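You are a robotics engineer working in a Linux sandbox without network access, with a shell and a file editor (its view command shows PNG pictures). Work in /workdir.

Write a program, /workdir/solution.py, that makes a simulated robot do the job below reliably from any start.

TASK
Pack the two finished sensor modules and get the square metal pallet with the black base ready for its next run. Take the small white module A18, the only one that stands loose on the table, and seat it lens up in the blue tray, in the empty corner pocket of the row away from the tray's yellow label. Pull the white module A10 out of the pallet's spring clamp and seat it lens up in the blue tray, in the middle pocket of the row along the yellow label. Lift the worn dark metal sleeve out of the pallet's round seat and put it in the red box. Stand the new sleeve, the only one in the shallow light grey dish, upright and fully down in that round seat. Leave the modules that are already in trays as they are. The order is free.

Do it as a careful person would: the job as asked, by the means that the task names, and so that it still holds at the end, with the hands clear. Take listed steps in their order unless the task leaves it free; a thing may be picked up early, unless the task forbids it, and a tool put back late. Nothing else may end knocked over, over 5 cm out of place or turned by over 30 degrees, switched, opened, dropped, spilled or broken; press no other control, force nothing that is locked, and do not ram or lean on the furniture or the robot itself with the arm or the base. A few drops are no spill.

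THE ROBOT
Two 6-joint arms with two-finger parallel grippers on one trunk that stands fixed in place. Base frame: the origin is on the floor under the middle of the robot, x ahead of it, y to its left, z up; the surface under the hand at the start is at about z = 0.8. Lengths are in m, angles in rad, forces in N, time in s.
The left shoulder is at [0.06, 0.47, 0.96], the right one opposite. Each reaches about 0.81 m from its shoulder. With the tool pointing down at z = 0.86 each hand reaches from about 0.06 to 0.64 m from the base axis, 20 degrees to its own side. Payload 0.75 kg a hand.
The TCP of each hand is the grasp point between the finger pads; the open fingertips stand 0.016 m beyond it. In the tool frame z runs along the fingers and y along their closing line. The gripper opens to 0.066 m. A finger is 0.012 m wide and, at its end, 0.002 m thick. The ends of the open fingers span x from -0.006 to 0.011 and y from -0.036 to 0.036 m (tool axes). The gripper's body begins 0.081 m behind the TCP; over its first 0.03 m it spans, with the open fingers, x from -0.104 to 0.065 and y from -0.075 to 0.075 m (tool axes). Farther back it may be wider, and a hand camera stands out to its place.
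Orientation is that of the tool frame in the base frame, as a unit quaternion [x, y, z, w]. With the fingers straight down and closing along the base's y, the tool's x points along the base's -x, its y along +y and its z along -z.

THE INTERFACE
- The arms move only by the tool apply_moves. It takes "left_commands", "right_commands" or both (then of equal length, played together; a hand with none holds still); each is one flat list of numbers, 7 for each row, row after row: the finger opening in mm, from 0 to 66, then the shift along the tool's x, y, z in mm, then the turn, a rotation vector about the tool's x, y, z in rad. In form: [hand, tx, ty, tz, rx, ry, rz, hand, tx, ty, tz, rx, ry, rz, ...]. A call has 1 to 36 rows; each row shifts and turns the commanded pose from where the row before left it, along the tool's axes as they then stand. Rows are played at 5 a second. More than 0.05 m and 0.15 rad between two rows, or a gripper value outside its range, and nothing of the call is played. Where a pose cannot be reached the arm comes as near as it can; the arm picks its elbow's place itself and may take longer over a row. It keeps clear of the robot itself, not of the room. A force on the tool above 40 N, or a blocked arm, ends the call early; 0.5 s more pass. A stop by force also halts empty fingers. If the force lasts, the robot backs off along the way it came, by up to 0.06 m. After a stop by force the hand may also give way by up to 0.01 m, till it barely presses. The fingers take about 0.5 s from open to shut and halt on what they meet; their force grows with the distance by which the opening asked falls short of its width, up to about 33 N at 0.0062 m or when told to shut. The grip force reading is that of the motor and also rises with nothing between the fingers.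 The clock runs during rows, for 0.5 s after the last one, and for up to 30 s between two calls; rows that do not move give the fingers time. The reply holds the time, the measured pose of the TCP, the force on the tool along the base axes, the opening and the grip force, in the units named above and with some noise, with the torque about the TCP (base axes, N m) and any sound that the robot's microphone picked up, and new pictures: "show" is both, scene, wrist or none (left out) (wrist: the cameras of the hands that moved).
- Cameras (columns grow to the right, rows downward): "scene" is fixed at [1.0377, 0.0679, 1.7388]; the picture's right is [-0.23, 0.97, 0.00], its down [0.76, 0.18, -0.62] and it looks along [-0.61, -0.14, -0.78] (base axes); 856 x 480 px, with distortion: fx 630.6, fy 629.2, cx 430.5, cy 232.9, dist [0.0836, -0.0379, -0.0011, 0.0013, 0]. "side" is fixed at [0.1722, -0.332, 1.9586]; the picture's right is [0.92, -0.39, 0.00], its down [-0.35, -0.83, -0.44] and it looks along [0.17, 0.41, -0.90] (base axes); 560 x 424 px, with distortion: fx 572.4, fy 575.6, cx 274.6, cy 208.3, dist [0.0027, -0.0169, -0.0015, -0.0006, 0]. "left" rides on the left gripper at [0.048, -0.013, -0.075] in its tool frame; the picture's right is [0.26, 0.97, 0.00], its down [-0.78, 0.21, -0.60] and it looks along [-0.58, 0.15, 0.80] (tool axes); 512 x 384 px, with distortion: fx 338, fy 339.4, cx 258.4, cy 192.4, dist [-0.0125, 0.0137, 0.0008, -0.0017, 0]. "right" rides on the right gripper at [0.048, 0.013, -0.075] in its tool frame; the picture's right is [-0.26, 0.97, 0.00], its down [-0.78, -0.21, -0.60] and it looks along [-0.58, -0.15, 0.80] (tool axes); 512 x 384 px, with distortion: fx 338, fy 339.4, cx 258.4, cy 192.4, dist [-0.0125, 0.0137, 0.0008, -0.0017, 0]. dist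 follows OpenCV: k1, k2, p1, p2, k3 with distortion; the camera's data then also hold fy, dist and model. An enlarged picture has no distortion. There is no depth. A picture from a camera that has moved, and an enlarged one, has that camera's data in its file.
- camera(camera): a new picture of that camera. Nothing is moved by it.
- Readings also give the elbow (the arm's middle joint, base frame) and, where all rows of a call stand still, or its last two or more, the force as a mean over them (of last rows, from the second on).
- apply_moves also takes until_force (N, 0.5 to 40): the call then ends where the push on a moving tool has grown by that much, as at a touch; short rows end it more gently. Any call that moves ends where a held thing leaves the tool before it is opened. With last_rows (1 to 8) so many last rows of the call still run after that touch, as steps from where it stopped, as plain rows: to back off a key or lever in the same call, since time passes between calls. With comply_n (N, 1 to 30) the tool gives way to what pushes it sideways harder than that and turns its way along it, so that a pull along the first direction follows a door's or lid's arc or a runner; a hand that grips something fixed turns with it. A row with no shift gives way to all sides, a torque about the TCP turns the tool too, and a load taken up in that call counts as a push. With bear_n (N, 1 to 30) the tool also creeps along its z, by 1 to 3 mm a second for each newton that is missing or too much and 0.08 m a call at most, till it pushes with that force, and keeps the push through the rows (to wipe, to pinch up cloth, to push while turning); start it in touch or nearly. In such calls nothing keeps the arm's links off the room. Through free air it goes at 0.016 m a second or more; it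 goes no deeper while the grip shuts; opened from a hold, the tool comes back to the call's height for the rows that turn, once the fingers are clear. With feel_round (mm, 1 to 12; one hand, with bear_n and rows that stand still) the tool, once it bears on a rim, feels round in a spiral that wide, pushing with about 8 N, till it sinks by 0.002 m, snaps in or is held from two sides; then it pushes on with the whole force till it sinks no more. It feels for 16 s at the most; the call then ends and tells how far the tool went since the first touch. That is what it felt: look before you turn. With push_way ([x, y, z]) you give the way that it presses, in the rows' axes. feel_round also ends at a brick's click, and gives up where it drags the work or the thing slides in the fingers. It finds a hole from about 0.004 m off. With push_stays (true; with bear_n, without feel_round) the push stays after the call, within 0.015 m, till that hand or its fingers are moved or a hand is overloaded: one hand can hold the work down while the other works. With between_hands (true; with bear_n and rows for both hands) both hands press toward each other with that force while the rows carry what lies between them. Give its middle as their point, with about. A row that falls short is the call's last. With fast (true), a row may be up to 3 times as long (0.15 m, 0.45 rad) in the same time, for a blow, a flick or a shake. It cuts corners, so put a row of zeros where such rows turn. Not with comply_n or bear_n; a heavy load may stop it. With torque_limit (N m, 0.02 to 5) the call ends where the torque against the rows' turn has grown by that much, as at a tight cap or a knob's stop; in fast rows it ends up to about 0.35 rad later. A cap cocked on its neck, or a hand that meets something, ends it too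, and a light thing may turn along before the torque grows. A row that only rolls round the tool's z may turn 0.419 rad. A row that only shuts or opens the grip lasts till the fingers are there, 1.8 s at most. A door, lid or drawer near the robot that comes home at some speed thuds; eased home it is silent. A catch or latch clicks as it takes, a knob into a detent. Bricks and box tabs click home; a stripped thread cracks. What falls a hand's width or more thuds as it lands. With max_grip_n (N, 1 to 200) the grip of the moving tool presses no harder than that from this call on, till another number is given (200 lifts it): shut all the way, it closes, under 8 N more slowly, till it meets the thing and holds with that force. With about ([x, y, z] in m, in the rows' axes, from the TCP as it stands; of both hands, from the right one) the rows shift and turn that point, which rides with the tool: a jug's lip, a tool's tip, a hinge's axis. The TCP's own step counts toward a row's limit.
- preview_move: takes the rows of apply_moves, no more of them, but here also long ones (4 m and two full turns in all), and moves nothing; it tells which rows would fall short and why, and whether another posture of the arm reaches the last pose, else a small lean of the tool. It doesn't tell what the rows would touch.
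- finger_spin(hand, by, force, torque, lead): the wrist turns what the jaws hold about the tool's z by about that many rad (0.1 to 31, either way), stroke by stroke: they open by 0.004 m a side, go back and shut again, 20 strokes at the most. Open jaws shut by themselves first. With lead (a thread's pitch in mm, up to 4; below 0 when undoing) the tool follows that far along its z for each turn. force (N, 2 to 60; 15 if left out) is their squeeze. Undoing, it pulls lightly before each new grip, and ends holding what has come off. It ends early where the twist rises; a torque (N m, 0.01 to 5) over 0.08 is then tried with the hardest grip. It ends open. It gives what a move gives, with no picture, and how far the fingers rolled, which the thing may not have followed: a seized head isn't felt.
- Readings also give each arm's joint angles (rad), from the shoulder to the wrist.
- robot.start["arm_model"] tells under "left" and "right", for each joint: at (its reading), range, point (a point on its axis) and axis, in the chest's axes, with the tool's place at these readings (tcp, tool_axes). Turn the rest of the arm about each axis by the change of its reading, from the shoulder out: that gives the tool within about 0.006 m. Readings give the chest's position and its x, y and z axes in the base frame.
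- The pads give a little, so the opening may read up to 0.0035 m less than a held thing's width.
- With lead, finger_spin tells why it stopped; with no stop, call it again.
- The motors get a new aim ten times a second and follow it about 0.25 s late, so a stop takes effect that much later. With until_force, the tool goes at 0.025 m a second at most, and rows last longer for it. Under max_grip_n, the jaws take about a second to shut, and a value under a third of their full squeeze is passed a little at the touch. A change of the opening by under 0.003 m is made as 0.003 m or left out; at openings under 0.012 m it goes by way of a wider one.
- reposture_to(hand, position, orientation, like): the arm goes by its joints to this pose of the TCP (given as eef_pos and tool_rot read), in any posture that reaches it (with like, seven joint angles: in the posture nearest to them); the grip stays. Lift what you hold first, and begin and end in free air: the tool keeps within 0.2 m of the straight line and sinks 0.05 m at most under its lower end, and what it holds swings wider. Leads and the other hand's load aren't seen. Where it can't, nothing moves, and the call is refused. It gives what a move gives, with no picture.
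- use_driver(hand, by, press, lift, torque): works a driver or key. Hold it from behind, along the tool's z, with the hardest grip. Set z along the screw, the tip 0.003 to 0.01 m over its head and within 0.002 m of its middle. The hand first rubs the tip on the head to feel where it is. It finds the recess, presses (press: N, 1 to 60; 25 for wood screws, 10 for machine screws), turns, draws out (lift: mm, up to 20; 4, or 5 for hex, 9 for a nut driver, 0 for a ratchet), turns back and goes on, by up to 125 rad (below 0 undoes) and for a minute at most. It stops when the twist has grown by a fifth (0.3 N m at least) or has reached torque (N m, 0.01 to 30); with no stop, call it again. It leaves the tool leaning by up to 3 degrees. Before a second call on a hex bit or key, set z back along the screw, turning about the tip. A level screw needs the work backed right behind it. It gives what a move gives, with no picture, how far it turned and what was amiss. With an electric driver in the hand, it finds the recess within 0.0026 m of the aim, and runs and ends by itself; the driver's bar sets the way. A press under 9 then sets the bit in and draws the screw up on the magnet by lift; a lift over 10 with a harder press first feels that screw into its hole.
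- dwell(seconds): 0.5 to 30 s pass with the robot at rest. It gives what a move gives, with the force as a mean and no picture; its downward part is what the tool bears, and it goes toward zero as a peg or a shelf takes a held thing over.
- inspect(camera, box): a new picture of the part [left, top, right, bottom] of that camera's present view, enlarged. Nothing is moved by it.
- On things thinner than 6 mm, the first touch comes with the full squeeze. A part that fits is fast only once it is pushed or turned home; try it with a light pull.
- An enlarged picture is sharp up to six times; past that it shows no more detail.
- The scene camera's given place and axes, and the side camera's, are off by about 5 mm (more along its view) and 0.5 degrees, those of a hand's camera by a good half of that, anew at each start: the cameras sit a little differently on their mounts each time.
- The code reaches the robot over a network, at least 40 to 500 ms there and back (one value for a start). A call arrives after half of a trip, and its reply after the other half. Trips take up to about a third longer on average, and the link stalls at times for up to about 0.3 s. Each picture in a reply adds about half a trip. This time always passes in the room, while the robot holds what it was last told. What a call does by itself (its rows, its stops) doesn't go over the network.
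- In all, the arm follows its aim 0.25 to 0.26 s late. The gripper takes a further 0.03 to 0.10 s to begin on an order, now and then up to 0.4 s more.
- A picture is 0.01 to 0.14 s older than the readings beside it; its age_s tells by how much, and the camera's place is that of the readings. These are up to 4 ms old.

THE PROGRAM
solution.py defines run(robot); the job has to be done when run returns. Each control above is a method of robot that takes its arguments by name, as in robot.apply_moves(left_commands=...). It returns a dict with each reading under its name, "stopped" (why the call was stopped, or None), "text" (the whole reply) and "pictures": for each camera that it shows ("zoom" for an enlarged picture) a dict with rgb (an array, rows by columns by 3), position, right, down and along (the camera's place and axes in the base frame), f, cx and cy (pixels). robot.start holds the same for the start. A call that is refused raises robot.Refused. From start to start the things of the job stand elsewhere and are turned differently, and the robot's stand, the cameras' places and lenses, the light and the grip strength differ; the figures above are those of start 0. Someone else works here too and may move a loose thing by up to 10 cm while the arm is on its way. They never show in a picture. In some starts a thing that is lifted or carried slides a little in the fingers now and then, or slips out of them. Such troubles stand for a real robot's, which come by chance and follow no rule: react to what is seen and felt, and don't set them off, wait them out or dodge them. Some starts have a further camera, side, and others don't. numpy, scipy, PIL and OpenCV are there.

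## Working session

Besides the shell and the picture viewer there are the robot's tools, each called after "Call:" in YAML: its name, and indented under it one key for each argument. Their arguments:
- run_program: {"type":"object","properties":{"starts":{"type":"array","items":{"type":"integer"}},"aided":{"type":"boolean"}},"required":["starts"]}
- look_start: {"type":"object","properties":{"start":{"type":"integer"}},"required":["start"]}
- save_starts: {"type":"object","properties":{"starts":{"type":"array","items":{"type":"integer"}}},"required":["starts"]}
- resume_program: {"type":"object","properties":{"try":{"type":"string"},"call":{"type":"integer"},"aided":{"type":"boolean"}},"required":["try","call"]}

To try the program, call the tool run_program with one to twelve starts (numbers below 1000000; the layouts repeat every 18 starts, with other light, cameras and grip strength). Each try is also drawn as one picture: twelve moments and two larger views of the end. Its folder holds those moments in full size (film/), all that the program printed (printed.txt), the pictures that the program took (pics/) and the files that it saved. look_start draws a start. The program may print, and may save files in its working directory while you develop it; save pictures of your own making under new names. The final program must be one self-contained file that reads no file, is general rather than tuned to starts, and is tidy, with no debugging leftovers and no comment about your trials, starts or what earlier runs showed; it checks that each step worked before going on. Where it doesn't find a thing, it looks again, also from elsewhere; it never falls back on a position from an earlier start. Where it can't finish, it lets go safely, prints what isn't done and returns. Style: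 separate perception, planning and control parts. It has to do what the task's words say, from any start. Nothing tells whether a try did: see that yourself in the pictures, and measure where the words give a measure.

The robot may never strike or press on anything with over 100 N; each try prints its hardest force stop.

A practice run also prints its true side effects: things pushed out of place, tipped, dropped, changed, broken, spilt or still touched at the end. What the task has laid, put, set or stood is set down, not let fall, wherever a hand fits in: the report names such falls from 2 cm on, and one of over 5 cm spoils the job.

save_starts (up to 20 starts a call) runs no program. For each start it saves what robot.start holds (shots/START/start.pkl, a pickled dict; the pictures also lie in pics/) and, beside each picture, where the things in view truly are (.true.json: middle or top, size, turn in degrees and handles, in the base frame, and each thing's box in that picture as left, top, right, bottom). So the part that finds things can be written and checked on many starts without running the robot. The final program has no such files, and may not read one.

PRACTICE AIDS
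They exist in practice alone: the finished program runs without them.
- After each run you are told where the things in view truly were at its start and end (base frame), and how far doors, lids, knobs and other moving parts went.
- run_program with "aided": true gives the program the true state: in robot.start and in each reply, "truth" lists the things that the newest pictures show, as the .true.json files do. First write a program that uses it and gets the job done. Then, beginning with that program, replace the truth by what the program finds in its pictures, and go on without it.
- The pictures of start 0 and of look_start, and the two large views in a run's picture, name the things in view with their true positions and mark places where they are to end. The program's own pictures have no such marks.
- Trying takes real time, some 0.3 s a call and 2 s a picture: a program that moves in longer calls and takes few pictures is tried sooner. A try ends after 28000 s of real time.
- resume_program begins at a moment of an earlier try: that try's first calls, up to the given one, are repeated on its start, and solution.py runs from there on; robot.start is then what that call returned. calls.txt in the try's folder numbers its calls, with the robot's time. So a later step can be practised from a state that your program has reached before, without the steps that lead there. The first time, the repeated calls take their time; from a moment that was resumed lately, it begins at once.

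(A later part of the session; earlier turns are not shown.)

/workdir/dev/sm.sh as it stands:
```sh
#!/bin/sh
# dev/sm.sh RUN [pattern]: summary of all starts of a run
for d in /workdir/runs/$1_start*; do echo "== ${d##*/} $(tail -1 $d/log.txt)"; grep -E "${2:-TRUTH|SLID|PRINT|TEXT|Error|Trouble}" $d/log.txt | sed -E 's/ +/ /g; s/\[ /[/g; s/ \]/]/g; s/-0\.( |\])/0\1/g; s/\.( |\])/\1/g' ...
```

```bash
cd /workdir && dev/sm.sh 017 "TRUTH|SLID|PRINT|TEXT|Error|Trouble" 150 8
```

```text
== 017_start26 [102] cpu 76
[90] held new still 0.51 slid 0.55 [0 0 0.3 -0.2 -0.5 0] SLID true [174 43 2] tilt 0
== 017_start43 [175] cpu 124
[76] PRINT the fingers did not close on A18
[80] PRINT A18 is not where it was
[156] held new still 0.52 slid 0.55 [0.2 0.1 0.5 -0.2 -0.9 0] SLID true [0 -1 26] tilt 0
== 017_start54 [112] cpu 85
== 017_start55 [99] cpu 71
[76] held new still 0.58 slid 0.63 [-0.2 0.1 0.9 -1.1 -1 0] SLID true [174 44 4] tilt 0
[88] held new still 0.46 slid 0.50 [0.3 -0.4 0.7 -2.1 -1 0] SLID true [0 -1 27] tilt 2
== 017_start56 [114] cpu 84
[26] held worn still 0.53 slid 0.57 [0.9 -1 0.3 -2.8 -2.8 0] SLID true [-66 -278 72] tilt 0
[28] held worn still 0.50 slid 0.56 [-0.7 0.7 0.3 1.8 1.6 0] SLID true [-1 2 12] tilt 3
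[65] held A18 still 0.15 slid 0.65 [-0.1 0.1 -5.8 0 -2.2 0.2] SLID true [0 -2 42] tilt 2
[73] held A18 still 0.16 slid 0.57 [1.1 -0.1 -1.1 0.2 -6.4 0.1] SLID true [0 0 15] tilt 7
== 017_start57 [113] cpu 84
[22] held worn still 0.49 slid 0.56 [0.9 -1 0.6 -3.6 -4.1 0] SLID true [-8 -274 73] tilt 2
[23] held worn still 0.45 slid 0.49 [-0.5 0.6 -0.1 1.6 1.8 0] SLID true [8 -3 37] tilt 3
[54] TRUTH A18 moved [484 -2 814] [528 29 814] tilt 0 yaw 21.0
[54] PRINT A18 is not where it was
[93] held new still 0.55 slid 0.63 [-0.2 0.1 1.2 -1 -1.7 0] SLID true [174 43 3] tilt 0
[103] held new still 0.38 slid 0.48 [0.5 -0.4 0.6 -1.7 -1.8 0] SLID true [0 -1 28] tilt 2
== 017_start58 [109] cpu 89
[24] held worn still 0.43 slid 0.55 [1.3 -1.3 -1 -3.1 -3.4 0] SLID true [2 -3 35] tilt 0
[28] TRUTH worn was held [331 363 817] [330 361 815] tilt 0 yaw 14.0
== 017_start59 [126] cpu 92
[98] held A18 still 0.47 slid 0.51 [0 -0.1 -2.6 -0.2 0.2 0.3] SLID true [1 0 26] tilt 1
== 017_start60 [162] cpu 106
[32] held worn still 0.49 slid 0.53 [0.3 -0.3 0.4 -1.6 -2.1 0] SLID true [5 -2 38] tilt 1
[54] PRINT the left hand does not settle
[125] held new still 0.57 slid 0.68 [-0.2 0.2 1.2 -0.6 -1.8 0] SLID true [174 42 4] tilt 0
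[132] held new still 0.38 slid 0.59 [0.1 -0.2 2.2 -2.3 -2.6 0] SLID true [0 0 32] tilt 2
[140] held new still 0.48 slid 0.65 [-1.3 0.9 1 0.9 2 0] SLID true [0 -1 15] tilt 5
[142] held new still 0.18 slid 0.46 [1.5 -1.4 1.1 -5 -5.5 0] SLID true [1 -2 25] tilt 7
[148] held new still 0.44 slid 0.50 [-2.6 2.3 -0.6 5.4 6.6 -0.1] SLID true [0 -1 26] tilt 1
[149] held new still 0.23 slid 0.47 [2.6 -2.3 1.7 -6.5 -7 -0.1] SLID true [1 -2 27] tilt 9
== 017_start61 [149] cpu 105
[79] TRUTH A18 moved [592 -16 814] [593 -19 814] tilt 0 yaw -166.0
== 017_start62 [107] cpu 74
[21] held worn still 0.36 slid 0.41 [0.9 -1 0.7 -3.7 -4.2 0] SLID true [-83 -218 72] tilt 2
[90] held new still 0.53 slid 0.60 [-0.3 0.1 1.4 -1.1 -1.8 0] SLID true [175 43 4] tilt 0
== 017_start63 [94] cpu 83
[47] TRUTH A18 moved [491 49 814] [535 96 814] tilt 0 yaw -66.0
[47] PRINT A18 is not where it was
```

```bash
cd /workdir && cat src/p1_geometry.py src/p2_shape.py src/p3a_models.py src/p3b_kinematics.py
```

```text
"""Packs two sensor modules into the blue tray and changes the sleeve of the pallet.

Parts: geometry, shapes of the things, perception, planning, control, the job.
Poses are 4x4 matrices. The shapes are written in millimetres, all else in metres.
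"""
import contextlib
import functools
import itertools
import math

import cv2
import numpy as np
from scipy.spatial import ConvexHull
from scipy.spatial.transform import Rotation

MM = 0.001
DEG = math.pi / 180
TABLE = 0.8
EX, EY, EZ = np.eye(3)


# ======================================================================== geometry

def unit(v):
    v = np.asarray(v, float)
    return v / (np.linalg.norm(v, axis=-1, keepdims=True) + 1e-12)


def rot(vector):
    return cv2.Rodrigues(np.asarray(vector, float))[0]


def rotvec(matrix):
    return Rotation.from_matrix(matrix).as_rotvec()


def pose(position=(0, 0, 0), rotation=np.eye(3)):
    T = np.eye(4)
    T[:3, :3], T[:3, 3] = rotation, position
    return T


def standing(x, y, yaw=0.0, z=TABLE):
    return pose((x, y, z), rot(yaw * EZ))


def inverse(T):
    return pose(-T[:3, :3].T @ T[:3, 3], T[:3, :3].T)


def apply(T, points):
    return np.asarray(points, float) @ T[:3, :3].T + T[:3, 3]


def shifted(T, shift):
    return pose(shift) @ T


def twist(step):
    """The small motion (shift, turn) as a pose."""
    return pose(step[:3], rot(step[3:]))


def difference(A, B):
    """The motion (shift, turn), in the axes of A, that leads from A to B."""
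    D = inverse(A) @ B
    return np.concatenate([D[:3, 3], rotvec(D[:3, :3])])


def adjoint(T):
    """Carries a small motion from the frame T into the frame that T is given in."""
    R = T[:3, :3]
    A = np.zeros((6, 6))
    A[:3, :3] = A[3:, 3:] = R
    A[:3, 3:] = np.cross(T[:3, 3], R.T).T
    return A


def spread(shift, turn):
    """Covariance of a small motion with these standard deviations."""
    return np.diag(np.concatenate([np.broadcast_to(shift, 3), np.broadcast_to(turn, 3)]) ** 2)


def yaw_of(T):
    return math.atan2(T[1, 0], T[0, 0])


def angle_between(a, b):
    return math.acos(float(np.clip(unit(a) @ unit(b), -1, 1)))


def wrap(angle):
    return (angle + math.pi) % (2 * math.pi) - math.pi


class Solid:
    """A convex body, kept as its corners and as the planes n.x + d <= 0."""

    def __init__(self, corners, planes=None):
        self.corners = np.asarray(corners, float)
        if planes is None:
            planes = ConvexHull(self.corners).equations
            planes = planes[np.unique(planes.round(5) + 0.0, axis=0, return_index=True)[1]]
        self.planes = planes

    @staticmethod
    def box(xs, ys, zs):
        return Solid(np.array(list(itertools.product(xs, ys, zs))) * MM)

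    @staticmethod
    def round(x, y, radius, zs, top_radius=None):
        angles = np.arange(16) * math.pi / 8
        rings = zip(zs, (radius, top_radius or radius))
        return Solid(np.array([(x + r * math.cos(a), y + r * math.sin(a), z)
                               for z, r in rings for a in angles]) * MM)

    def moved(self, T):
        normals = self.planes[:, :3] @ T[:3, :3].T
        return Solid(apply(T, self.corners), np.c_[normals, self.planes[:, 3] - normals @ T[:3, 3]])

    def distance(self, points):
        """Distance of points from the body (a lower bound near its edges; below 0 inside)."""
        return (points @ self.planes[:, :3].T + self.planes[:, 3]).max(axis=-1)

    def hides(self, eye, points, grown):
        """Which lines of sight from the eye to the points pass through the body."""
        at_eye = self.planes[:, :3] @ eye + self.planes[:, 3] - grown
        at_points = points @ self.planes[:, :3].T + self.planes[:, 3] - grown
        slope = at_points - at_eye
        crossing = -at_eye / np.where(np.abs(slope) < 1e-12, 1e-12, slope)
        enters = np.where(slope < 0, crossing, 0).max(axis=1)
        leaves = np.where(slope >= 0, crossing, 1).min(axis=1)
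        return np.maximum(enters, 0) < np.minimum(leaves, 1)


# ======================================================================== shapes

# How the colour (log RGB) inside an edge differs from the colour outside; zeros if not known.
ANY = np.zeros(3)
BRIGHT = unit([1, 1, 1])
DARK = -BRIGHT
GREEN = unit([-0.8, 0.7, -0.1])
DEEP_GREEN = unit([-1, -0.4, -0.7])
BLUE = unit([-1, -0.2, 0.7])
YELLOW = unit([1, 0.5, -0.8])
RED = unit([0.5, -0.8, -0.8])
# Some edges only show where their outward side faces the eye, others only where it faces away.
NEAR, FAR = 1, -1


class Shape:
    """What a thing looks like: points along its edges, and the bodies that can hide them.

    Each edge keeps the `detail` in force when it was added: how wide the feature is that it bounds.
    """

    def __init__(self, spacing):
        self.spacing = spacing
        self.detail = 100
        self.rows = np.zeros((0, 14))
        self.solids = []
        self.barrels = []
        self.patches = []

    @staticmethod
    def _rows(points, along, outward, tone, only=0, detail=100):
        parts = np.broadcast_arrays(points * MM, unit(along), unit(outward), tone)
        return np.c_[np.hstack(parts), np.tile((only, detail * MM), (len(points), 1))]

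    def _add(self, *edge):
        self.rows = np.vstack([self.rows, self._rows(*edge, self.detail)])

    def _count(self, length):
        return max(2, round(length / self.spacing))

    def line(self, a, b, outward=EZ, tone=ANY, trim=0.5, only=0):
        a, b = np.array(a, float), np.array(b, float)
        length = np.linalg.norm(b - a)
        count = self._count(length - 2 * trim)
        steps = trim + (np.arange(count) + 0.5) / count * (length - 2 * trim)
        self._add(a + steps[:, None] * unit(b - a), b - a, outward, tone, only)

    def rectangle(self, xs, ys, z, tone=ANY, trim=0.5, below=False, sides="xXyY", only=0):
        """The outline of a level face; with below, the lower edges of four upright faces."""
        (x0, x1), (y0, y1) = xs, ys
        edges = {"x": ((x0, y0, z), (x0, y1, z), -EX), "X": ((x1, y0, z), (x1, y1, z), EX),
                 "y": ((x0, y0, z), (x1, y0, z), -EY), "Y": ((x0, y1, z), (x1, y1, z), EY)}
        for a, b, outward in (edges[side] for side in sides):
            self.line(a, b, -EZ if below else outward, tone, trim, only)

    def circle(self, x, y, z, radius, tone=ANY, only=0):
        count = max(8, self._count(2 * math.pi * radius))
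        angles = np.arange(count) * 2 * math.pi / count
        radial = np.c_[np.cos(angles), np.sin(angles), np.zeros(count)]
        self._add((x, y, z) + radius * radial, np.cross(EZ, radial), radial, tone, only)

    def corners(self, x, y, zs, tone=ANY):
        """The upright edges of a block about the z axis, where they are part of its outline."""
        for sx, sy in itertools.product((1, -1), repeat=2):
            for outward in (sx * EX, sy * EY):
                self.line((sx * x, sy * y, zs[0]), (sx * x, sy * y, zs[1]), outward, tone, 0, FAR)

    def block(self, xs, ys, zs, top=ANY, foot=ANY, upright=True, trim=0.5):
        self.solids.append(Solid.box(xs, ys, zs))
        if top is not None:
            self.rectangle(xs, ys, zs[1], top, trim)
        if foot is not None:
            self.rectangle(xs, ys, zs[0], foot, trim, below=True)
        if upright:
            for x, y in itertools.product(xs, ys):
                self.line((x, y, zs[0]), (x, y, zs[1]), EX, ANY, trim)

    def barrel(self, x, y, radius, zs, tone=ANY):
        """An upright cylinder, whose outline depends on where it is seen from."""
        self.solids.append(Solid.round(x, y, radius, zs))
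        self.barrels.append((np.array([x, y, 0.0]) * MM, radius * MM, zs, tone))

    def paint(self, xs, ys, z, hue):
        """A level patch whose colour (log RGB) leans well toward a hue."""
        grid = itertools.product(np.linspace(*xs, 4), np.linspace(*ys, 8), [z])
        self.patches.append((np.array(list(grid)) * MM, hue))

    def edges_from(self, eye):
        """Rows of (point, direction, outward, tone, near or far, detail) as seen from the eye."""
        rows = [self.rows]
        for centre, radius, (z0, z1), tone in self.barrels:
            toward = (eye - centre) * (1, 1, 0)
            cosine = radius / max(np.linalg.norm(toward), 1e-6)
            if cosine > 0.7:
                continue
            count = self._count(z1 - z0)
            heights = z0 + (np.arange(count) + 0.5) / count * (z1 - z0)
            for sine in (math.sqrt(1 - cosine ** 2), -math.sqrt(1 - cosine ** 2)):
                outward = cosine * unit(toward) + sine * np.cross(EZ, unit(toward))
                points = (centre + radius * outward) / MM + heights[:, None] * EZ
                rows.append(self._rows(points, EZ, outward, tone))
        return np.vstack(rows)


class Kind:
    """A sort of thing: its look, its bulk and the turn after which it looks about the same.

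    `proof` is the evidence that a close look must give before it counts as found.
    """

    def __init__(self, shape, hull, period=2 * math.pi, proof=0.25):
        self.shape, self.hull, self.period, self.proof = shape, hull, period, proof
        self.sought = self
        corners = np.vstack([solid.corners for solid in hull])
        self.corners = corners
        self.middle = (corners.min(axis=0) + corners.max(axis=0)) / 2
        self.radius = np.linalg.norm(corners[:, :2], axis=1).max()


# Where the lens stands on a module (mm), and the direction from it to the flex cable.
LENS, FLEX = 3.56, 12 * DEG


def module_kind():
    """The origin is in the middle of the foot, and x points to the end with the lens."""
    s, lens = Shape(1.0), LENS
    s.solids += [Solid.box((-17, 17), (-11, 11), (0, 3.2)), Solid.box((-15.8, 15.8), (-9.6, 9.6), (3.2, 10.5)),
                 Solid.round(lens, 0, 8.2, (11, 14.5), 7.4), Solid.round(lens, 0, 7.2, (14.5, 16.5)),
                 Solid.box((7.5, 13.5), (0.5, 5), (13, 25)), Solid.box((12.7, 16), (-1, 7), (11, 12.4)),
                 Solid.box((-15.3, -5.5), (-9, -0.6), (11, 11.9))]
    s.detail = 2.5
    s.rectangle((-17, 17), (-10.8, 10.8), 0.35, GREEN, below=True, sides="xXY")
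    s.rectangle((-17, 17), (-10.8, 10.8), 0.25, ANY, below=True, sides="y")
    s.rectangle((-16.3, 16.3), (-10.9, 10.9), 3.3, -DEEP_GREEN, trim=2, below=True, sides="xX")
    s.detail = 100
    s.corners(16.2, 10, (4, 10.5))
    s.rectangle((-16.45, 16.45), (-10.2, 10.2), 11.0, BRIGHT, trim=2, sides="xyY", only=FAR)
    s.rectangle((-16.15, 16.15), (-9.9, 9.9), 10.9, BRIGHT, trim=2, sides="xyY", only=NEAR)
    s.rectangle((-15.33, -5.51), (-9.05, -0.59), 12.13, DEEP_GREEN)
    s.rectangle((12.5, 16.4), (-1.16, 7.08), 12.67, DARK, sides="XyY")
    s.circle(lens, 0, 12.44, 7.86, DARK, NEAR)
    s.circle(lens, 0, 15.49, 7.86, DARK, FAR)
    s.circle(lens, 0, 16.93, 7.38, DARK, NEAR)
    s.barrel(lens, 0, 4.82, (19, 26), DARK)
    s.circle(lens, 0, 25.79, 5.11, ANY, FAR)
    s.circle(lens, 0, 27, 3.83, DARK)
    return Kind(s, [Solid.box((-17, 17), (-11, 11), (0, 12)), Solid.round(lens, 0, 8, (12, 27), 5.5)])


def sleeve_kind(bore):
    """The far side of the mouth may glint, so its edge can be either darker or brighter."""
    s = Shape(1.0)
    s.barrel(0, 0, 7.3, (1.5, 21.5))
    s.circle(0, 0, 0.2, 7.3, ANY, NEAR)
    s.circle(0, 0, 23.0, bore, DARK, NEAR)
    s.circle(0, 0, 23.0, bore, DARK if bore < 6 else ANY, FAR)
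    if bore < 6:
        s.circle(0, 0, 23.2, 7.3, ANY, FAR)
    return Kind(s, [Solid.round(0, 0, 7.4, (0, 23.2))], period=0, proof=0.35)


def tray_kind():
    """The yellow label lies on the side of -x."""
    s = Shape(2.5)
    s.solids.append(Solid.box((-59.5, 59.5), (-84.5, 84.5), (0, 4)))
    s.rectangle((-59.8, 59.8), (-81, 81), 4.44, BLUE, sides="xX", only=FAR)
    s.rectangle((-59.8, 59.8), (-84.9, 84.9), 1.5, BLUE, below=True)
    s.rectangle((-57, -48.8), (-23.1, 23.1), 5.75, YELLOW)
    s.paint((-40, 50), (-70, 70), 5, (-1, 0, 1))
    s.paint((-55, -51), (-21, 21), 5.75, (0.5, 0.5, -1))
    hull = [Solid.box((-60, 60), (-85, 85), (0, 5)), Solid.box((-42, 42), (-75, 75), (5, 9))]
    for sign in (1, -1):
        hull.append(Solid.box((-59.8, 59.8), (sign * 82.1, sign * 84.9), (5, 14)))
        s.solids.append(hull[-1])
        s.line((-59.8, sign * 84.9, 14), (59.8, sign * 84.9, 14), sign * EY, BLUE, 2, FAR)
    s.detail = 2.3
    for sign in (1, -1):
        s.line((-59.8, sign * 82.1, 14), (59.8, sign * 82.1, 14), -sign * EY, BRIGHT, 2, NEAR)
    for x, y, sign in itertools.product((-27, 27), (-54, 0, 54), (1, -1)):
        for xs, ys, long_sides in ((sorted((x + sign * 12.73, x + sign * 14.9)), (y - 11.7, y + 11.7), "xX"),
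                                   ((x - 8.5, x + 8.5), sorted((y + sign * 18.52, y + sign * 21.03)), "yY")):
            s.solids.append(Solid.box(xs, ys, (5, 8)))
            s.rectangle(xs, ys, 9.0, BRIGHT, only=FAR)
            s.rectangle(xs, ys, 8.8, BRIGHT, only=NEAR)
            s.rectangle(xs, ys, 4.9, DARK, below=True, sides=long_sides)
    return Kind(s, hull, proof=0.16)


def pallet_kind():
    """The spring clamp lies on the side of -x."""
    s = Shape(2.5)
    s.solids += [Solid.box((-80, 80), (-80, 80), (18, 44)), Solid.box((-79, 77), (-78, 78), (44, 47)),
                 Solid.box((-50, -19), (-43, 38), (47, 58)), Solid.round(21, 12, 11.2, (47, 47.5))]
    s.rectangle((-79.6, 77.3), (-78.1, 78.1), 47)
    for x, y, z, radius in ((59.8, 58.1, 47, 5.44), (12.8, -60.1, 47, 5.44), (32.5, -60.1, 47, 2.3),
                            (-36.2, -55.1, 69, 4), (-36.2, 53.2, 62, 4), (21, 12, 51.2, 8.6)):
        s.circle(x, y, z, radius, DARK)
    s.circle(21, 12, 51.2, 11.45)
    s.circle(21, 12, 47, 11.45, ANY, NEAR)
    first = len(s.solids)
    s.block((-13.3, 31.7), (-52.9, -44), (48, 54.3), foot=None, upright=False)
    s.block((-54.1, -16.4), (-64.9, -43.6), (47, 69))
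    s.block((-18.7, -11.3), (-43.6, 38.2), (47, 68.1))
    s.block((-54.1, -50.8), (-43.6, 38.2), (47, 68.1), upright=False)
    s.block((-54.1, -20.4), (38.2, 76.1), (47, 62))
    s.block((-16.1, 11.5), (52.3, 74.1), (47, 65.5), top=None, foot=BRIGHT, upright=False, trim=2)
    s.rectangle((-16.1, -5), (52.3, 74.1), 65.5, BRIGHT, 2)
    s.rectangle((0.4, 11.5), (52.3, 74.1), 65.5, BRIGHT, 2)
    return Kind(s, [Solid.box((-80, 80), (-80, 80), (0, 47)), Solid.box((-54, -12), (-44, 38), (47, 62.3)),
                    Solid.box((-54, -46), (44, 76), (47, 72)), Solid.round(21, 12, 11.5, (47, 51.2))] + s.solids[first:], proof=0.33)


def tub_kind(x, y, height, wall, floor, tone):
    s = Shape(2.5)
    for sign in (1, -1):
        s.solids += [Solid.box((sign * (x - 2), sign * (x - 0.7)), (0.7 - y, y - 0.7), (0, height - 1)),
                     Solid.box((0.7 - x, x - 0.7), (sign * (y - 2), sign * (y - 0.7)), (0, height - 1))]
    s.rectangle((-x, x), (-y, y), height, tone, 6, only=FAR)
    if tone is BRIGHT:
        s.rectangle((-x, x), (-y, y), height + 0.5, tone, 6, only=NEAR)
    else:
        s.rectangle((-x, x), (-y, y), 0.4, tone, 6, below=True)
        s.paint((-30, 30), (-40, 40), height / 2, (1, -1, 0))
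    s.detail = wall
    s.rectangle((wall - x, x - wall), (wall - y, y - wall), height + 0.2, DARK, 4)
    hull = [Solid.box((-x, x), (-y, y), (0, floor))]
    for sign in (1, -1):
        hull += [Solid.box((sign * (x - 3), sign * x), (-y, y), (0, height)),
                 Solid.box((-x, x), (sign * (y - 3), sign * y), (0, height))]
    return Kind(s, hull, math.pi, proof=0.16)


def dish_kind():
    """From afar its thin rim shows as a bright line, which is wider than the rim itself."""
    kind, line = tub_kind(55, 40, 16, 2.7, 4, BRIGHT), Shape(2.5)
    for grown, tone in ((1.5, BRIGHT), (-4.2, DARK)):
        line.rectangle((-55 - grown, 55 + grown), (-40 - grown, 40 + grown), 16, tone, 6)
    kind.sought, kind.proof = Kind(line, kind.hull, kind.period), 0.48
    return kind


def post_foot(height):
    s = Shape(4)
    s.solids.append(Solid.box((-19, 19), (-19, 19), (0, 620)))
    for face in (EX, -EX, EY, -EY):
        side = np.cross(EZ, face)
        s.line(20 * (face + side) + 8 * EZ, 20 * (face + side) + height * EZ)
        for sign in (1, -1):
            foot = 20 * face + sign * 4.2 * side
            s.line(foot + 10 * EZ, foot + height * EZ, sign * side, DARK)
    s.spacing = 1.5
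    s.rectangle((-20.4, 20.4), (-50.8, 50.8), 4, BRIGHT, sides="yY")
    for sign in (1, -1):
        s.rectangle((-20.4, 20.4), sorted((sign * 20, sign * 50.8)), 4, BRIGHT, sides="xX")
    return s


def post_kind():
    """The tall post on the bench, with its terminal box on the side of +x."""
    s = post_foot(160)
    s.spacing = 4
    s.block((20.3, 121.9), (-26.4, 16.8), (205, 325), trim=6)
    kind = Kind(s, [Solid.box((-20, 20), (-20, 20), (0, 640)), Solid.box((20, 125), (-50, 20), (185, 345)),
                    Solid.box((20, 80), (-55, 10), (0, 640)), Solid.box((-20, 20), (-50, 50), (0, 4)),
                    Solid.box((-10, 4), (-43, 43), (0, 11))])
    kind.sought = Kind(post_foot(40), [Solid.box((-20, 20), (-50, 50), (0, 20))], math.pi)
    return kind


MODULE, TRAY, PALLET, POST = module_kind(), tray_kind(), pallet_kind(), post_kind()
NEW_SLEEVE, WORN_SLEEVE = sleeve_kind(5.5), sleeve_kind(6.05)
DISH, BOX = dish_kind(), tub_kind(40, 55.5, 33.7, 2, 3, RED)
LARGE = {"pallet": PALLET, "tray": TRAY, "box": BOX, "dish": DISH, "post": POST}
SMALL = {"worn": WORN_SLEEVE, "A10": MODULE, "A18": MODULE, "new": NEW_SLEEVE}

# Places on the things, each in the frame of its thing.
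POCKETS = {(row, place): standing(row * 27 * MM, place * 54 * MM, -90 * DEG, 5 * MM)
           for row in (-1, 1) for place in (-1, 0, 1)}
CLAMP = standing(-29.9 * MM, -3.9 * MM, -90 * DEG, 58.8 * MM)
SEAT, PALLET_TOP = standing(21 * MM, 12 * MM, 0, 47 * MM), standing(55 * MM, -28 * MM, 0, 47 * MM)
FLOORS = {"dish": 4.2 * MM, "box": 3 * MM, "tray": 5 * MM, "pallet": 47 * MM, None: 0.0}

# The gripper, in the tool's frame. TIP lies between the fingertips.
TIP = np.array([2.5, 0, 15.5]) * MM


def finger_solids(opening):
    solids = []
    for sign in (1, -1):
        tip = [(x, y, 15.5) for x in (-2.4, 7.5) for y in (0, 1.8)]
        knee = [(x, y, -41) for x in (-22, 19) for y in (5.5, 26)]
        root = list(itertools.product((-27, 30), (4, 26), (-44, -82)))
        for corners in (tip + knee, knee + root):
            solids.append(Solid((np.array(corners) * MM + opening / 2 * EY) * (1, sign, 1)))
    return solids


def finger_shape(opening):
    """The outlines of the fingers as the hand's camera sees them."""
    s = Shape(1.2)
    for sign in (1, -1):
        inner, outer, back, edge, shoulder = (
            (np.array(point) + (opening / MM / 2 - 0.08) * EY) * (1, sign, 1)
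            for point in ((-2.18, 0, 15.16), (7.31, 0, 15.16), (-12.9, 3.02, -14), (7.31, 3.04, 15.16),
                          (13.18, 15.82, -14)))
        s.line(inner, outer, -sign * EY, DARK, 1)
        s.line(inner, back, (-1, -sign, 0), DARK, 1)
        s.line(edge, shoulder, (1, sign, 1), DARK, 1)
    return s


def palm_solids(side):
    """The rail, the wrist, the block on its bracket and the small camera."""
    camera_y = -13 if side == "left" else 13
    rail = [(x, y, z) for z in (-81, -103) for sign in (1, -1)
            for x, y in ((-24, sign * 75), (22, sign * 75), (-34, sign * 20), (28, sign * 20))]
    block = [(x, y, z) for y in (-23, 23) for x, z in ((-104, -96), (-64, -113), (-74, -141), (-115, -123))]
    return [Solid(np.array(rail) * MM), Solid(np.array(block) * MM),
            Solid.box((-70, 24), (-20, 20), (-115, -138)), Solid.round(0, 0, 34, (-103, -215)),
            Solid.box((42, 63), (camera_y - 10, camera_y + 10), (-74, -94))]


PLATFORM = Solid.box((-200, 172), (-610, 610), (780, 836))


# ======================================================================== kinematics

SIDES = ("left", "right")
SHOULDER = {"left": np.array([0.06, 0.47, 0.96]), "right": np.array([0.06, -0.47, 0.96])}
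UPPER_ARM, FOREARM, HAND = np.array([0.05955, 0, 0.3]), 0.3, 0.1998
STRAIGHT_ELBOW = math.atan2(UPPER_ARM[0], UPPER_ARM[2])
LOWEST = np.array([-3.05, -1.81, STRAIGHT_ELBOW + 0.15, -3.05, 0.15, -3.05])
HIGHEST = np.array([3.05, 1.22, 3.1, 3.05, 2.19, 3.05])
POINTING_DOWN = np.diag([-1.0, 1.0, -1.0])


def turned(axis, angles):
    return Rotation.from_rotvec(np.reshape(angles, (-1, 1)) * axis).as_matrix().reshape(np.shape(angles) + (3, 3))


def links(side, q):
    """Poses of upper arm, forearm and tool for joint angles of any array shape."""
    q = np.moveaxis(np.asarray(q, float), -1, 0)
    frames = np.tile(np.eye(4), (3,) + q[0].shape + (1, 1))
    upper = turned(EZ, q[0]) @ turned(EY, q[1])
    fore = upper @ turned(EY, q[2])
    tool = fore @ turned(EZ, q[3]) @ turned(EY, q[4]) @ turned(EZ, q[5])
    elbow = SHOULDER[side] + upper @ UPPER_ARM
    frames[..., :3, :3] = upper, fore, tool
    frames[0, ..., :3, 3], frames[1, ..., :3, 3] = SHOULDER[side], elbow
    frames[2, ..., :3, 3] = elbow + FOREARM * fore[..., 2] + HAND * tool[..., 2]
    return frames


def forward(side, q):
    return links(side, q)[2]


def jacobian(side, q):
    """How the tool moves, in its own axes, with each joint."""
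    T = forward(side, q)
    return np.array([difference(T, moved) for moved in forward(side, q + 1e-4 * np.eye(6))]).T / 1e-4


def joints_for(side, T):
    """Joint angles, elbow up, for tool poses of any array shape; out of reach, the elbow is straight."""
    x, y, z = np.moveaxis(T[..., :3, 3] - HAND * T[..., :3, 2] - SHOULDER[side], -1, 0)
    upper = np.linalg.norm(UPPER_ARM)
    bend = np.arccos(np.clip((x * x + y * y + z * z - upper ** 2 - FOREARM ** 2) / (2 * upper * FOREARM), -1, 1))
    waist, elbow = np.arctan2(y, x), bend + STRAIGHT_ELBOW
    shoulder = (np.arctan2(np.hypot(x, y), z) - STRAIGHT_ELBOW
                - np.arctan2(FOREARM * np.sin(bend), upper + FOREARM * np.cos(bend)))
    M = np.swapaxes(turned(EZ, waist) @ turned(EY, shoulder + elbow), -1, -2) @ T[..., :3, :3]
    return np.stack([waist, shoulder, elbow, np.arctan2(M[..., 1, 2], M[..., 0, 2]),
                     np.arccos(np.clip(M[..., 2, 2], -1, 1)), np.arctan2(M[..., 2, 1], -M[..., 2, 0])], axis=-1)


def within_limits(q, margin=0.0):
    return ((q >= LOWEST + margin) & (q <= HIGHEST - margin)).all(axis=-1)


def read_joints(side, reply):
    """The six joint angles of a reply, made finer by the reading of the tool's place."""
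    q = np.array(reply[side + "_joint angles"], float)[[0, 1, 3, 4, 5, 6]]
    q *= (-1, 1, 1, -1, 1, -1) if side == "left" else 1
    T = forward(side, q)
    J = T[:3, :3] @ jacobian(side, q)[:3]
    miss = np.array(reply[side + "_eef_pos"]) - T[:3, 3]
    return q + J.T @ np.linalg.solve(J @ J.T + 0.02 * np.eye(3), miss)
```

```bash
cd /workdir && cat src/p4_perception.py
```

```text
# ======================================================================== perception

class View:
    """A picture with its camera. Other bodies that stand in the way go into `screens`."""

    def __init__(self, picture, camera=None):
        self.camera = camera
        self.rgb = np.asarray(picture["rgb"])
        axes = np.array([picture["right"], picture["down"], picture["along"]], float).T
        u, _, vt = np.linalg.svd(axes)
        self.pose = pose(picture["position"], u @ vt)
        self.focal = np.array([picture["f"], picture.get("fy", picture["f"])], float)
        self.centre = np.array([picture["cx"], picture["cy"]], float) - 0.5
        self.lens = np.array(picture.get("dist", np.zeros(5)), float)
        self.size = np.array(self.rgb.shape[1::-1])
        self.tones = np.log(self.rgb.astype(np.float32) + 20)
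        self.screens = []
        self._slopes = {}

    def project(self, points):
        """Pixels of points, and their depths."""
        local = (np.asarray(points, float) - self.pose[:3, 3]) @ self.pose[:3, :3]
        depth = local[..., 2]
        x, y = np.clip(np.moveaxis(local[..., :2], -1, 0) / np.maximum(depth, 1e-4), -5, 5)
        k1, k2, p1, p2, k3 = self.lens
        r2 = np.minimum(x * x + y * y, 1.3)
        radial = 1 + r2 * (k1 + r2 * (k2 + r2 * k3))
        bent = np.stack([x * radial + 2 * p1 * x * y + p2 * (r2 + 2 * x * x),
                         y * radial + 2 * p2 * x * y + p1 * (r2 + 2 * y * y)], axis=-1)
        return bent * self.focal + self.centre, depth

    def on_level(self, pixels, z):
        """Where the lines of sight through these pixels meet the level z."""
        matrix = np.array([[self.focal[0], 0, self.centre[0]], [0, self.focal[1], self.centre[1]], [0, 0, 1]])
        flat = cv2.undistortPoints(np.asarray(pixels, float).reshape(-1, 1, 2), matrix, self.lens)[:, 0]
        rays = np.c_[flat, np.ones(len(flat))] @ self.pose[:3, :3].T
        eye = self.pose[:3, 3]
        return eye + rays * ((z - eye[2]) / np.minimum(rays[:, 2], -0.05))[:, None]

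    def inside(self, pixels, margin=2):
        return ((pixels >= margin) & (pixels <= self.size - 1 - margin)).all(axis=-1)

    def screened(self, points):
        hidden = np.zeros(len(points), bool)
        for solid in self.screens:
            hidden |= solid.hides(self.pose[:3, 3], points, 0.4 * MM)
        return hidden

    def slopes(self, blur):
        """Steps of the tones along the columns and the rows, for edges of this width."""
        if blur not in self._slopes:
            soft = cv2.GaussianBlur(self.tones, (0, 0), blur)
            gain = 2.5 * math.hypot(blur, 1.0) / 8
            self._slopes[blur] = (cv2.Sobel(soft, cv2.CV_32F, 1, 0) * gain,
                                  cv2.Sobel(soft, cv2.CV_32F, 0, 1) * gain)
        return self._slopes[blur]


def sample(image, pixels):
    """The image's values at pixels of any array shape."""
    flat = pixels.reshape(-1, 2).astype(np.float32)
    padded = np.vstack([flat, np.zeros((-len(flat) % 512, 2), np.float32)]).reshape(-1, 512, 2)
    values = cv2.remap(image, padded, None, cv2.INTER_LINEAR, borderMode=cv2.BORDER_CONSTANT)
    return values.reshape(padded.shape[0] * 512, -1)[:len(flat)].reshape(pixels.shape[:-1] + (-1,))


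def thinned(items, most):
    return items[np.linspace(0, len(items) - 1, most).astype(int)] if len(items) > most else items


class Outline:
    """The edge points of a shape that a view shows, with the shape at a given pose."""

    def __init__(self, view, shape, T, most=700, blur=1.0, clipped=True):
        eye = apply(inverse(T), view.pose[:3, 3])
        rows = shape.edges_from(eye)
        sight = unit(eye - rows[:, :3])
        keep = np.abs((sight * rows[:, 3:6]).sum(axis=1)) < 0.93
        keep &= (sight * rows[:, 6:9]).sum(axis=1) * rows[:, 12] >= 0.08 * np.abs(rows[:, 12])
        pixels, depth = view.project(apply(T, rows[:, :3]))
        widths = rows[:, 13] * np.abs((np.cross(rows[:, 3:6], rows[:, 6:9]) * sight).sum(axis=1))
        keep = np.flatnonzero(keep & (widths * view.focal[0] > 2 * blur * depth))
        keep = thinned(keep, 3 * most)
        for solid in shape.solids:
            keep = keep[~solid.hides(eye, rows[keep, :3] + 0.3 * MM * sight[keep], -0.15 * MM)]
        whole = max(len(keep), 1)
        if clipped:
            keep = keep[(depth[keep] > 0.03) & view.inside(pixels[keep], 3)]
            keep = keep[~view.screened(apply(T, rows[keep, :3]))]
        rows, self.share = rows[thinned(keep, most)], len(keep) / whole
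        self.view, self.rows, self.tones = view, rows, rows[:, 9:12]
        self.place(T)

    def __len__(self):
        return len(self.rows)

    def place(self, T):
        self.points = apply(T, self.rows[:, :3])
        self.pixels, self.depth = self.view.project(self.points)
        along, outward = (self.view.project(apply(T, self.rows[:, :3] + 1e-4 * self.rows[:, k:k + 3]))[0]
                          - self.pixels for k in (3, 6))
        normals = unit(along[:, ::-1] * (1, -1))
        self.normals = normals * np.where((normals * outward).sum(axis=1) < 0, -1, 1)[:, None]

    def steps(self, pixels, blur):
        """Step of the tones across each edge point (points, trials, 2), and how large it is along."""
        gx, gy = (sample(image, pixels) for image in self.view.slopes(blur))
        nx, ny = self.normals.T[:, :, None, None].astype(np.float32)
        across, along = gx * nx + gy * ny, gx * ny - gy * nx
        signed = -(across * self.tones[:, None].astype(np.float32)).sum(axis=2)
        across = np.where(self.tones.any(axis=1)[:, None], signed, np.linalg.norm(across, axis=2))
        return across, np.linalg.norm(along, axis=2)

    def likeness(self, pixels, blur):
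        """From about -1 to 1: how well the picture shows each edge point at each trial pixel."""
        across, along = self.steps(pixels, blur)
        return (across - along) / (np.abs(across) + along + 0.15)

    def matches(self, reach, blur=0.8):
        """For each point, how far out along its normal the picture's edge lies, and a weight."""
        offsets = np.arange(-math.ceil(2.5 * reach) - 1, math.ceil(2.5 * reach) + 1.01, 0.5)
        across, along = self.steps(self.pixels[:, None] + offsets[:, None] * self.normals[:, None], blur)
        before, here, after = across[:, :-2], across[:, 1:-1], across[:, 2:]
        peak = (here > before) & (here >= after) & (here > 0.04)
        found = offsets[1:-1] + 0.25 * (after - before) / np.maximum(2 * here - before - after, 1e-6)
        clear = np.clip((here - along[:, 1:-1]) / (np.abs(here) + 0.15), 0, 1)
        weight = np.where(peak, clear ** 2 * np.exp(-0.5 * np.minimum((found / reach) ** 2, 60)), 0)
        total = weight.sum(axis=1)
        return (weight * np.where(peak, found, 0)).sum(axis=1) / (total + 1e-9), total / (total + 0.15)

    def gradients(self, T):
        """How each point moves along its normal, in pixels, with a small motion of the shape."""
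        view = self.view
        local = apply(inverse(view.pose), self.points)
        depth = np.maximum(local[:, 2], 0.02)
        pull = self.normals * view.focal / depth[:, None]
        pull = np.c_[pull, -(pull * local[:, :2]).sum(axis=1) / depth]
        pull = pull @ view.pose[:3, :3].T @ T[:3, :3]
        return np.c_[pull, np.cross(self.rows[:, :3], pull)]


class Fit:
    """A pose with its covariance; how well, how many and what share of the edge points are seen there."""

    def __init__(self, T, covariance, score=0.0, count=0, share=0.0):
        self.pose, self.covariance, self.score, self.count, self.share = T, covariance, score, count, share

    @property
    def evidence(self):
        return self.score * math.sqrt(self.share)


def refine(view, shape, prior, start=None, reach=4.0):
    """Pulls the shape's edges onto the picture's, weighed against the prior."""
    T = prior.pose if start is None else start
    belief = np.linalg.inv(prior.covariance)
    information = belief
    for width in np.geomspace(reach, 0.9, 4):
        outline = Outline(view, shape, T)
        if len(outline) < 12:
            return Fit(prior.pose, prior.covariance)
        noise = np.hypot(1.2, 0.4 * MM * view.focal[0] / outline.depth)
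        for _ in range(3):
            offsets, weights = outline.matches(width)
            J = outline.gradients(T)
            weighted = J.T * (weights / noise ** 2)
            information = belief + weighted @ J
            T = T @ twist(np.linalg.solve(information, weighted @ offsets - belief @ difference(prior.pose, T)))
            outline.place(T)
    score = outline.likeness(outline.pixels[:, None], 1.0).mean()
    return Fit(T, np.linalg.inv(information), float(score), len(outline), outline.share)


def as_seen(view, shape, T):
    """The edges of a shape at T that the view shows clearly, each put exactly where it is shown."""
    outline = Outline(view, shape, T)
    for reach in (1.2, 0.7, 0.5):
        offsets, _ = outline.matches(reach)
        shifts = outline.normals * (offsets * outline.depth / view.focal[0])[:, None]
        outline.rows[:, :3] += shifts @ view.pose[:3, :2].T @ T[:3, :3]
        outline.place(T)
    seen = Shape(shape.spacing)
    seen.rows = outline.rows[outline.likeness(outline.pixels[:, None], 1.0)[:, 0] > 0.3]
    seen.rows[:, 12] = 0
    return seen


def best_shifts(view, shape, T, reach, blur, count=1):
    """Slides the shape's outline over the picture; the best (likeness, pose) pairs."""
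    outline = Outline(view, shape, T, most=160, blur=blur)
    if len(outline) < 12:
        return []
    line = np.arange(-math.ceil(reach / blur), math.ceil(reach / blur) + 1) * blur
    shifts = np.stack(np.meshgrid(line, line), axis=-1)
    scores = outline.likeness(outline.pixels[:, None] + shifts.reshape(1, -1, 2), blur).mean(axis=0)
    scores = scores.reshape(shifts.shape[:2])
    peaks = np.argwhere(scores >= cv2.dilate(scores, np.ones((3, 3))))
    peaks = peaks[np.argsort(-scores[tuple(peaks.T)])[:count]]
    scale = outline.depth.mean() / view.focal
    return [(scores[i, j], shifted(T, view.pose[:3, :2] @ (shifts[i, j] * scale))) for i, j in peaks]


def locate(view, shape, prior):
    """The best fit of a shape within the reach of the prior."""
    T, C = prior.pose, prior.covariance
    outline = Outline(view, shape, T, most=60, clipped=False)
    if not len(outline) or not view.inside(outline.pixels, -150).any():
        return Fit(T, C)
    J = outline.gradients(T)[view.inside(outline.pixels, -150)]
    doubt = min(math.sqrt(np.percentile(((J @ C) * J).sum(axis=1), 80)), 50)
    starts, blur = [T], 1.0
    if doubt > 1.5:
        size = np.ptp(np.clip(outline.pixels, 0, view.size), axis=0).max() / 2
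        blur = float(np.clip(round(min(doubt / 2, size / 12), 0), 1, 3))
        centre = outline.rows[:, :3].mean(axis=0)
        variances, axes = np.linalg.eigh(C[3:, 3:])
        found = best_shifts(view, shape, T, 3 * doubt, blur, 2)
        for variance, axis in zip(variances[1:], axes.T[1:]):
            step = 2.5 * blur / max(size, 10)
            for angle in np.arange(step, min(2.2 * math.sqrt(variance), 8.5 * step), step):
                for turn in (angle * axis, -angle * axis):
                    about_centre = pose(centre) @ pose(rotation=rot(turn)) @ pose(-centre)
                    found += best_shifts(view, shape, T @ about_centre, 3 * doubt, blur)
        starts += [start for _, start in sorted(found, key=lambda pair: -pair[0])[:3]]
    belief = np.linalg.inv(C)

    def merit(fit):
        step = difference(T, fit.pose)
        return fit.evidence - 0.002 * step @ belief @ step

    return max((refine(view, shape, prior, start, 2 * blur) for start in starts), key=merit)


def overhead(view, xs, ys, z, cell):
    """The view redrawn as if the camera looked straight down, and which of its pixels are real."""
    eye = view.pose[:3, 3]
    x, y = np.meshgrid(np.arange(*xs, cell), np.arange(*ys, cell), indexing="ij")
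    pixels, depth = view.project(np.stack([x, y, np.full_like(x, z)], axis=-1))
    shrink = cell * view.focal[0] / max(np.median(depth), 0.1)
    soft = cv2.GaussianBlur(view.rgb, (0, 0), 0.4 * shrink) if shrink > 1.2 else view.rgb
    picture = {"rgb": cv2.remap(soft, pixels.astype(np.float32), None, cv2.INTER_LINEAR),
               "position": eye, "right": EY, "down": EX, "along": -EZ, "f": (eye[2] - z) / cell,
               "cx": (eye[1] - ys[0]) / cell + 0.5, "cy": (eye[0] - xs[0]) / cell + 0.5}
    real = (view.inside(pixels) & (depth > 0.03)).astype(np.uint8)
    return View(picture), cv2.erode(real, np.ones((7, 7), np.uint8)).astype(np.float32)


def sweep(view, kind, stance, xs, ys, count):
    """Tries a thing at every place and turn within an area; the likeliest poses, best first."""
    cell = float(np.clip(kind.radius / 28, 0.9 * MM, 3 * MM))
    rim = kind.radius + 0.02 + kind.middle[2]
    z = TABLE + stance[2, 3] + kind.middle[2]
    flat, real = overhead(view, (xs[0] - rim, xs[1] + rim), (ys[0] - rim, ys[1] + rim), z, cell)
    gx, gy = flat.slopes(1.1)
    pad = int(rim / cell)
    maps = {}

    def likeness_map(sector, tone):
        if (sector, tone) not in maps:
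            nx, ny = math.cos(sector * math.pi / 8), math.sin(sector * math.pi / 8)
            across, along = gx * nx + gy * ny, np.linalg.norm(gx * ny - gy * nx, axis=2)
            across = -(across @ np.float32(tone)) if any(tone) else np.linalg.norm(across, axis=2)
            maps[sector, tone] = np.pad(real * (across - along) / (np.abs(across) + along + 0.15), pad)
        return maps[sector, tone]

    tile = 0.35 * (view.pose[2, 3] - z)
    turns = np.arange(0, kind.period, 3 * cell / kind.radius) if kind.period else [0.0]
    found = []
    borders = [np.linspace(*span, math.ceil((span[1] - span[0]) / tile) + 1) for span in (xs, ys)]
    for (x0, x1), (y0, y1) in itertools.product(*(zip(line, line[1:]) for line in borders)):
        rows, columns = (math.ceil(span / 2 / cell) for span in (x1 - x0, y1 - y0))
        for turn in turns:
            T = standing((x0 + x1) / 2, (y0 + y1) / 2, turn) @ stance
            outline = Outline(flat, kind.shape, T, most=110, clipped=False)
            sectors = np.round(np.arctan2(*outline.normals.T[::-1]) * 8 / math.pi).astype(int) % 16
            total = np.zeros((2 * rows + 1, 2 * columns + 1), np.float32)
            for (u, v), sector, tone in zip(np.round(outline.pixels).astype(int) + pad, sectors, outline.tones):
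                part = likeness_map(sector, tuple(tone))[max(v - rows, 0):v + rows + 1,
                                                         max(u - columns, 0):u + columns + 1]
                if part.shape == total.shape:
                    total += part
            peaks = np.argwhere(total >= cv2.dilate(total, np.ones((9, 9))))
            for i, j in peaks[np.argsort(-total[tuple(peaks.T)])[:count]]:
                found.append((total[i, j] / max(len(outline), 40),
                              shifted(T, ((i - rows) * cell, (j - columns) * cell, 0))))
    best = []
    for score, T in sorted(found, key=lambda pair: -pair[0]):
        near = [other for other in best if np.linalg.norm(other[:3, 3] - T[:3, 3]) < 0.6 * kind.radius]
        if len(near) < 3 and all(np.linalg.norm(difference(other, T)[3:]) > 25 * DEG for other in near):
            best.append(T)
        if len(best) == count:
            break
    return best


def search(view, kind, xs, ys, stances=(np.eye(4),), count=8):
    """Fits of a thing anywhere within an area, the best first."""
    flips = np.arange(0, kind.period, kind.sought.period) if kind.period else [0]
    starts = [T @ standing(0, 0, flip, 0) for stance in stances
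              for T in sweep(view, kind.sought, stance, xs, ys, count) for flip in flips]
    fits = [refine(view, kind.shape, Fit(T, resting(T, 0.01, 6 * DEG, 0.004, 0.5 * DEG)), reach=2.5) for T in starts]
    return sorted(fits, key=lambda fit: -fit.evidence)


def has_colours(view, shape, T):
    return all(np.percentile(sample(view.tones, view.project(apply(T, points))[0]) @ hue, 65) > 0.3
               for points, hue in shape.patches)


def bare_table(view):
    """Mask of the pixels that show the table and nothing on it."""
    gx, gy = view.slopes(1.0)
    smooth = ~cv2.dilate(np.uint8((gx * gx + gy * gy).sum(axis=2) > 0.17 ** 2), np.ones((3, 3))).astype(bool)
    tones = cv2.GaussianBlur(view.tones, (0, 0), 1.5)
    grid = np.stack(np.meshgrid(np.arange(0.3, 0.7, 0.01), np.arange(-0.4, 0.5, 0.01), TABLE), axis=-1)
    pixels, depth = view.project(grid.reshape(-1, 3))
    u, v = pixels[view.inside(pixels)].astype(int).T
    if smooth[v, u].sum() < 50:
        return np.zeros(smooth.shape, np.uint8)
    change = tones - np.median(tones[v, u][smooth[v, u]], axis=0)
    level = change.mean(axis=2)
    smooth &= (level > -0.6) & (np.linalg.norm(change - level[..., None], axis=2) < 0.13)
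    _, labels, stats, _ = cv2.connectedComponentsWithStats(np.uint8(smooth), connectivity=4)
    wide = stats[:, cv2.CC_STAT_AREA] * (np.median(depth) / view.focal[0]) ** 2 > 0.07 ** 2
    bare = cv2.dilate(np.uint8(wide[labels] & smooth), np.ones((5, 5)))
    return cv2.morphologyEx(bare, cv2.MORPH_CLOSE, np.ones((5, 5)))


def covered(view, solids):
    """Mask of the pixels that these bodies cover."""
    mask = np.zeros(view.rgb.shape[:2], np.uint8)
    for solid in solids:
        pixels, depth = view.project(solid.corners)
        if depth.min() > 0.005:
            cv2.fillConvexPoly(mask, cv2.convexHull(np.round(pixels).astype(np.int32)), 1)
    return mask


def bare_around(view, bare, places):
    """For each place, the share of a ring round it that shows bare table, of what no screen hides."""
    angles = np.arange(24) * math.pi / 12
    ring = np.asarray(places)[:, None, :2] + 0.036 * np.c_[np.cos(angles), np.sin(angles)]
    pixels, _ = view.project(np.dstack([ring, np.full(ring.shape[:2], TABLE)]))
    open_ = view.inside(pixels) & (sample(np.float32(covered(view, view.screens)), pixels)[..., 0] < 0.5)
    return (sample(np.float32(bare), pixels)[..., 0] * open_).sum(axis=1) / (open_.sum(axis=1) + 3)


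def dark_spots(view, xs, ys):
    """Places and strengths of small dark things, such as a lens or a sleeve, that no screen explains."""
    cell = 1.5 * MM
    flat, real = overhead(view, xs, ys, TABLE + 0.014, cell)
    level = cv2.GaussianBlur(flat.tones.mean(axis=2), (0, 0), 1.8)
    depth = cv2.morphologyEx(level, cv2.MORPH_BLACKHAT, np.ones((17, 17)))
    depth *= real * (1 - covered(flat, view.screens))
    peaks = np.argwhere((depth >= cv2.dilate(depth, np.ones((21, 21)))) & (depth > 0.2))
    return peaks * cell + (xs[0], ys[0]), depth[tuple(peaks.T)]


class Clutter:
    """A map of the table: where it was seen bare, and how high unknown things may stand on it."""

    CELL, CORNER, CELLS, TALLEST = 0.01, np.array([0.15, -0.7]), (75, 140), 0.09

    def __init__(self):
        self.places = self.CORNER + (np.moveaxis(np.indices(self.CELLS), 0, -1) + 0.5) * self.CELL
        self.bare = np.zeros(self.CELLS, bool)
        self.bound = np.full(self.CELLS, self.TALLEST, np.float32)
        self.suspect = np.zeros(self.CELLS, bool)
        self.heights = np.zeros(self.CELLS, np.float32)

    def add(self, view, known_solids):
        bare = np.float32(bare_table(view))
        known = np.float32(cv2.dilate(covered(view, view.screens + known_solids), np.ones((17, 17))))
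        filled = np.ones(self.CELLS, bool)
        for height in np.arange(0, self.TALLEST, 0.01):
            pixels, _ = view.project(np.dstack([self.places, np.full(self.CELLS, TABLE + height)]))
            empty, explained = (sample(mask, pixels)[..., 0] > 0.5 for mask in (bare, known))
            if height == 0:
                self.bare |= empty & ~explained
                self.suspect |= view.inside(pixels) & ~empty & ~explained
            self.bound[filled & empty] = np.minimum(self.bound[filled & empty], height)
            filled &= ~empty
        heights = cv2.morphologyEx(self.bound * self.suspect, cv2.MORPH_OPEN, np.ones((2, 2)), anchor=(0, 0))
        self.heights = cv2.dilate(heights, np.ones((3, 3)))

    def least_seen(self, points):
        """The points, those with the least bare table in sight round them first."""
        return points[np.argsort(self.at(cv2.blur(np.float32(self.bare), (21, 21)), points))]

    def at(self, layer, points):
        cells = np.clip(((points[..., :2] - self.CORNER) / self.CELL).astype(int), 0, np.array(self.CELLS) - 1)
        return layer[cells[..., 0], cells[..., 1]]
```

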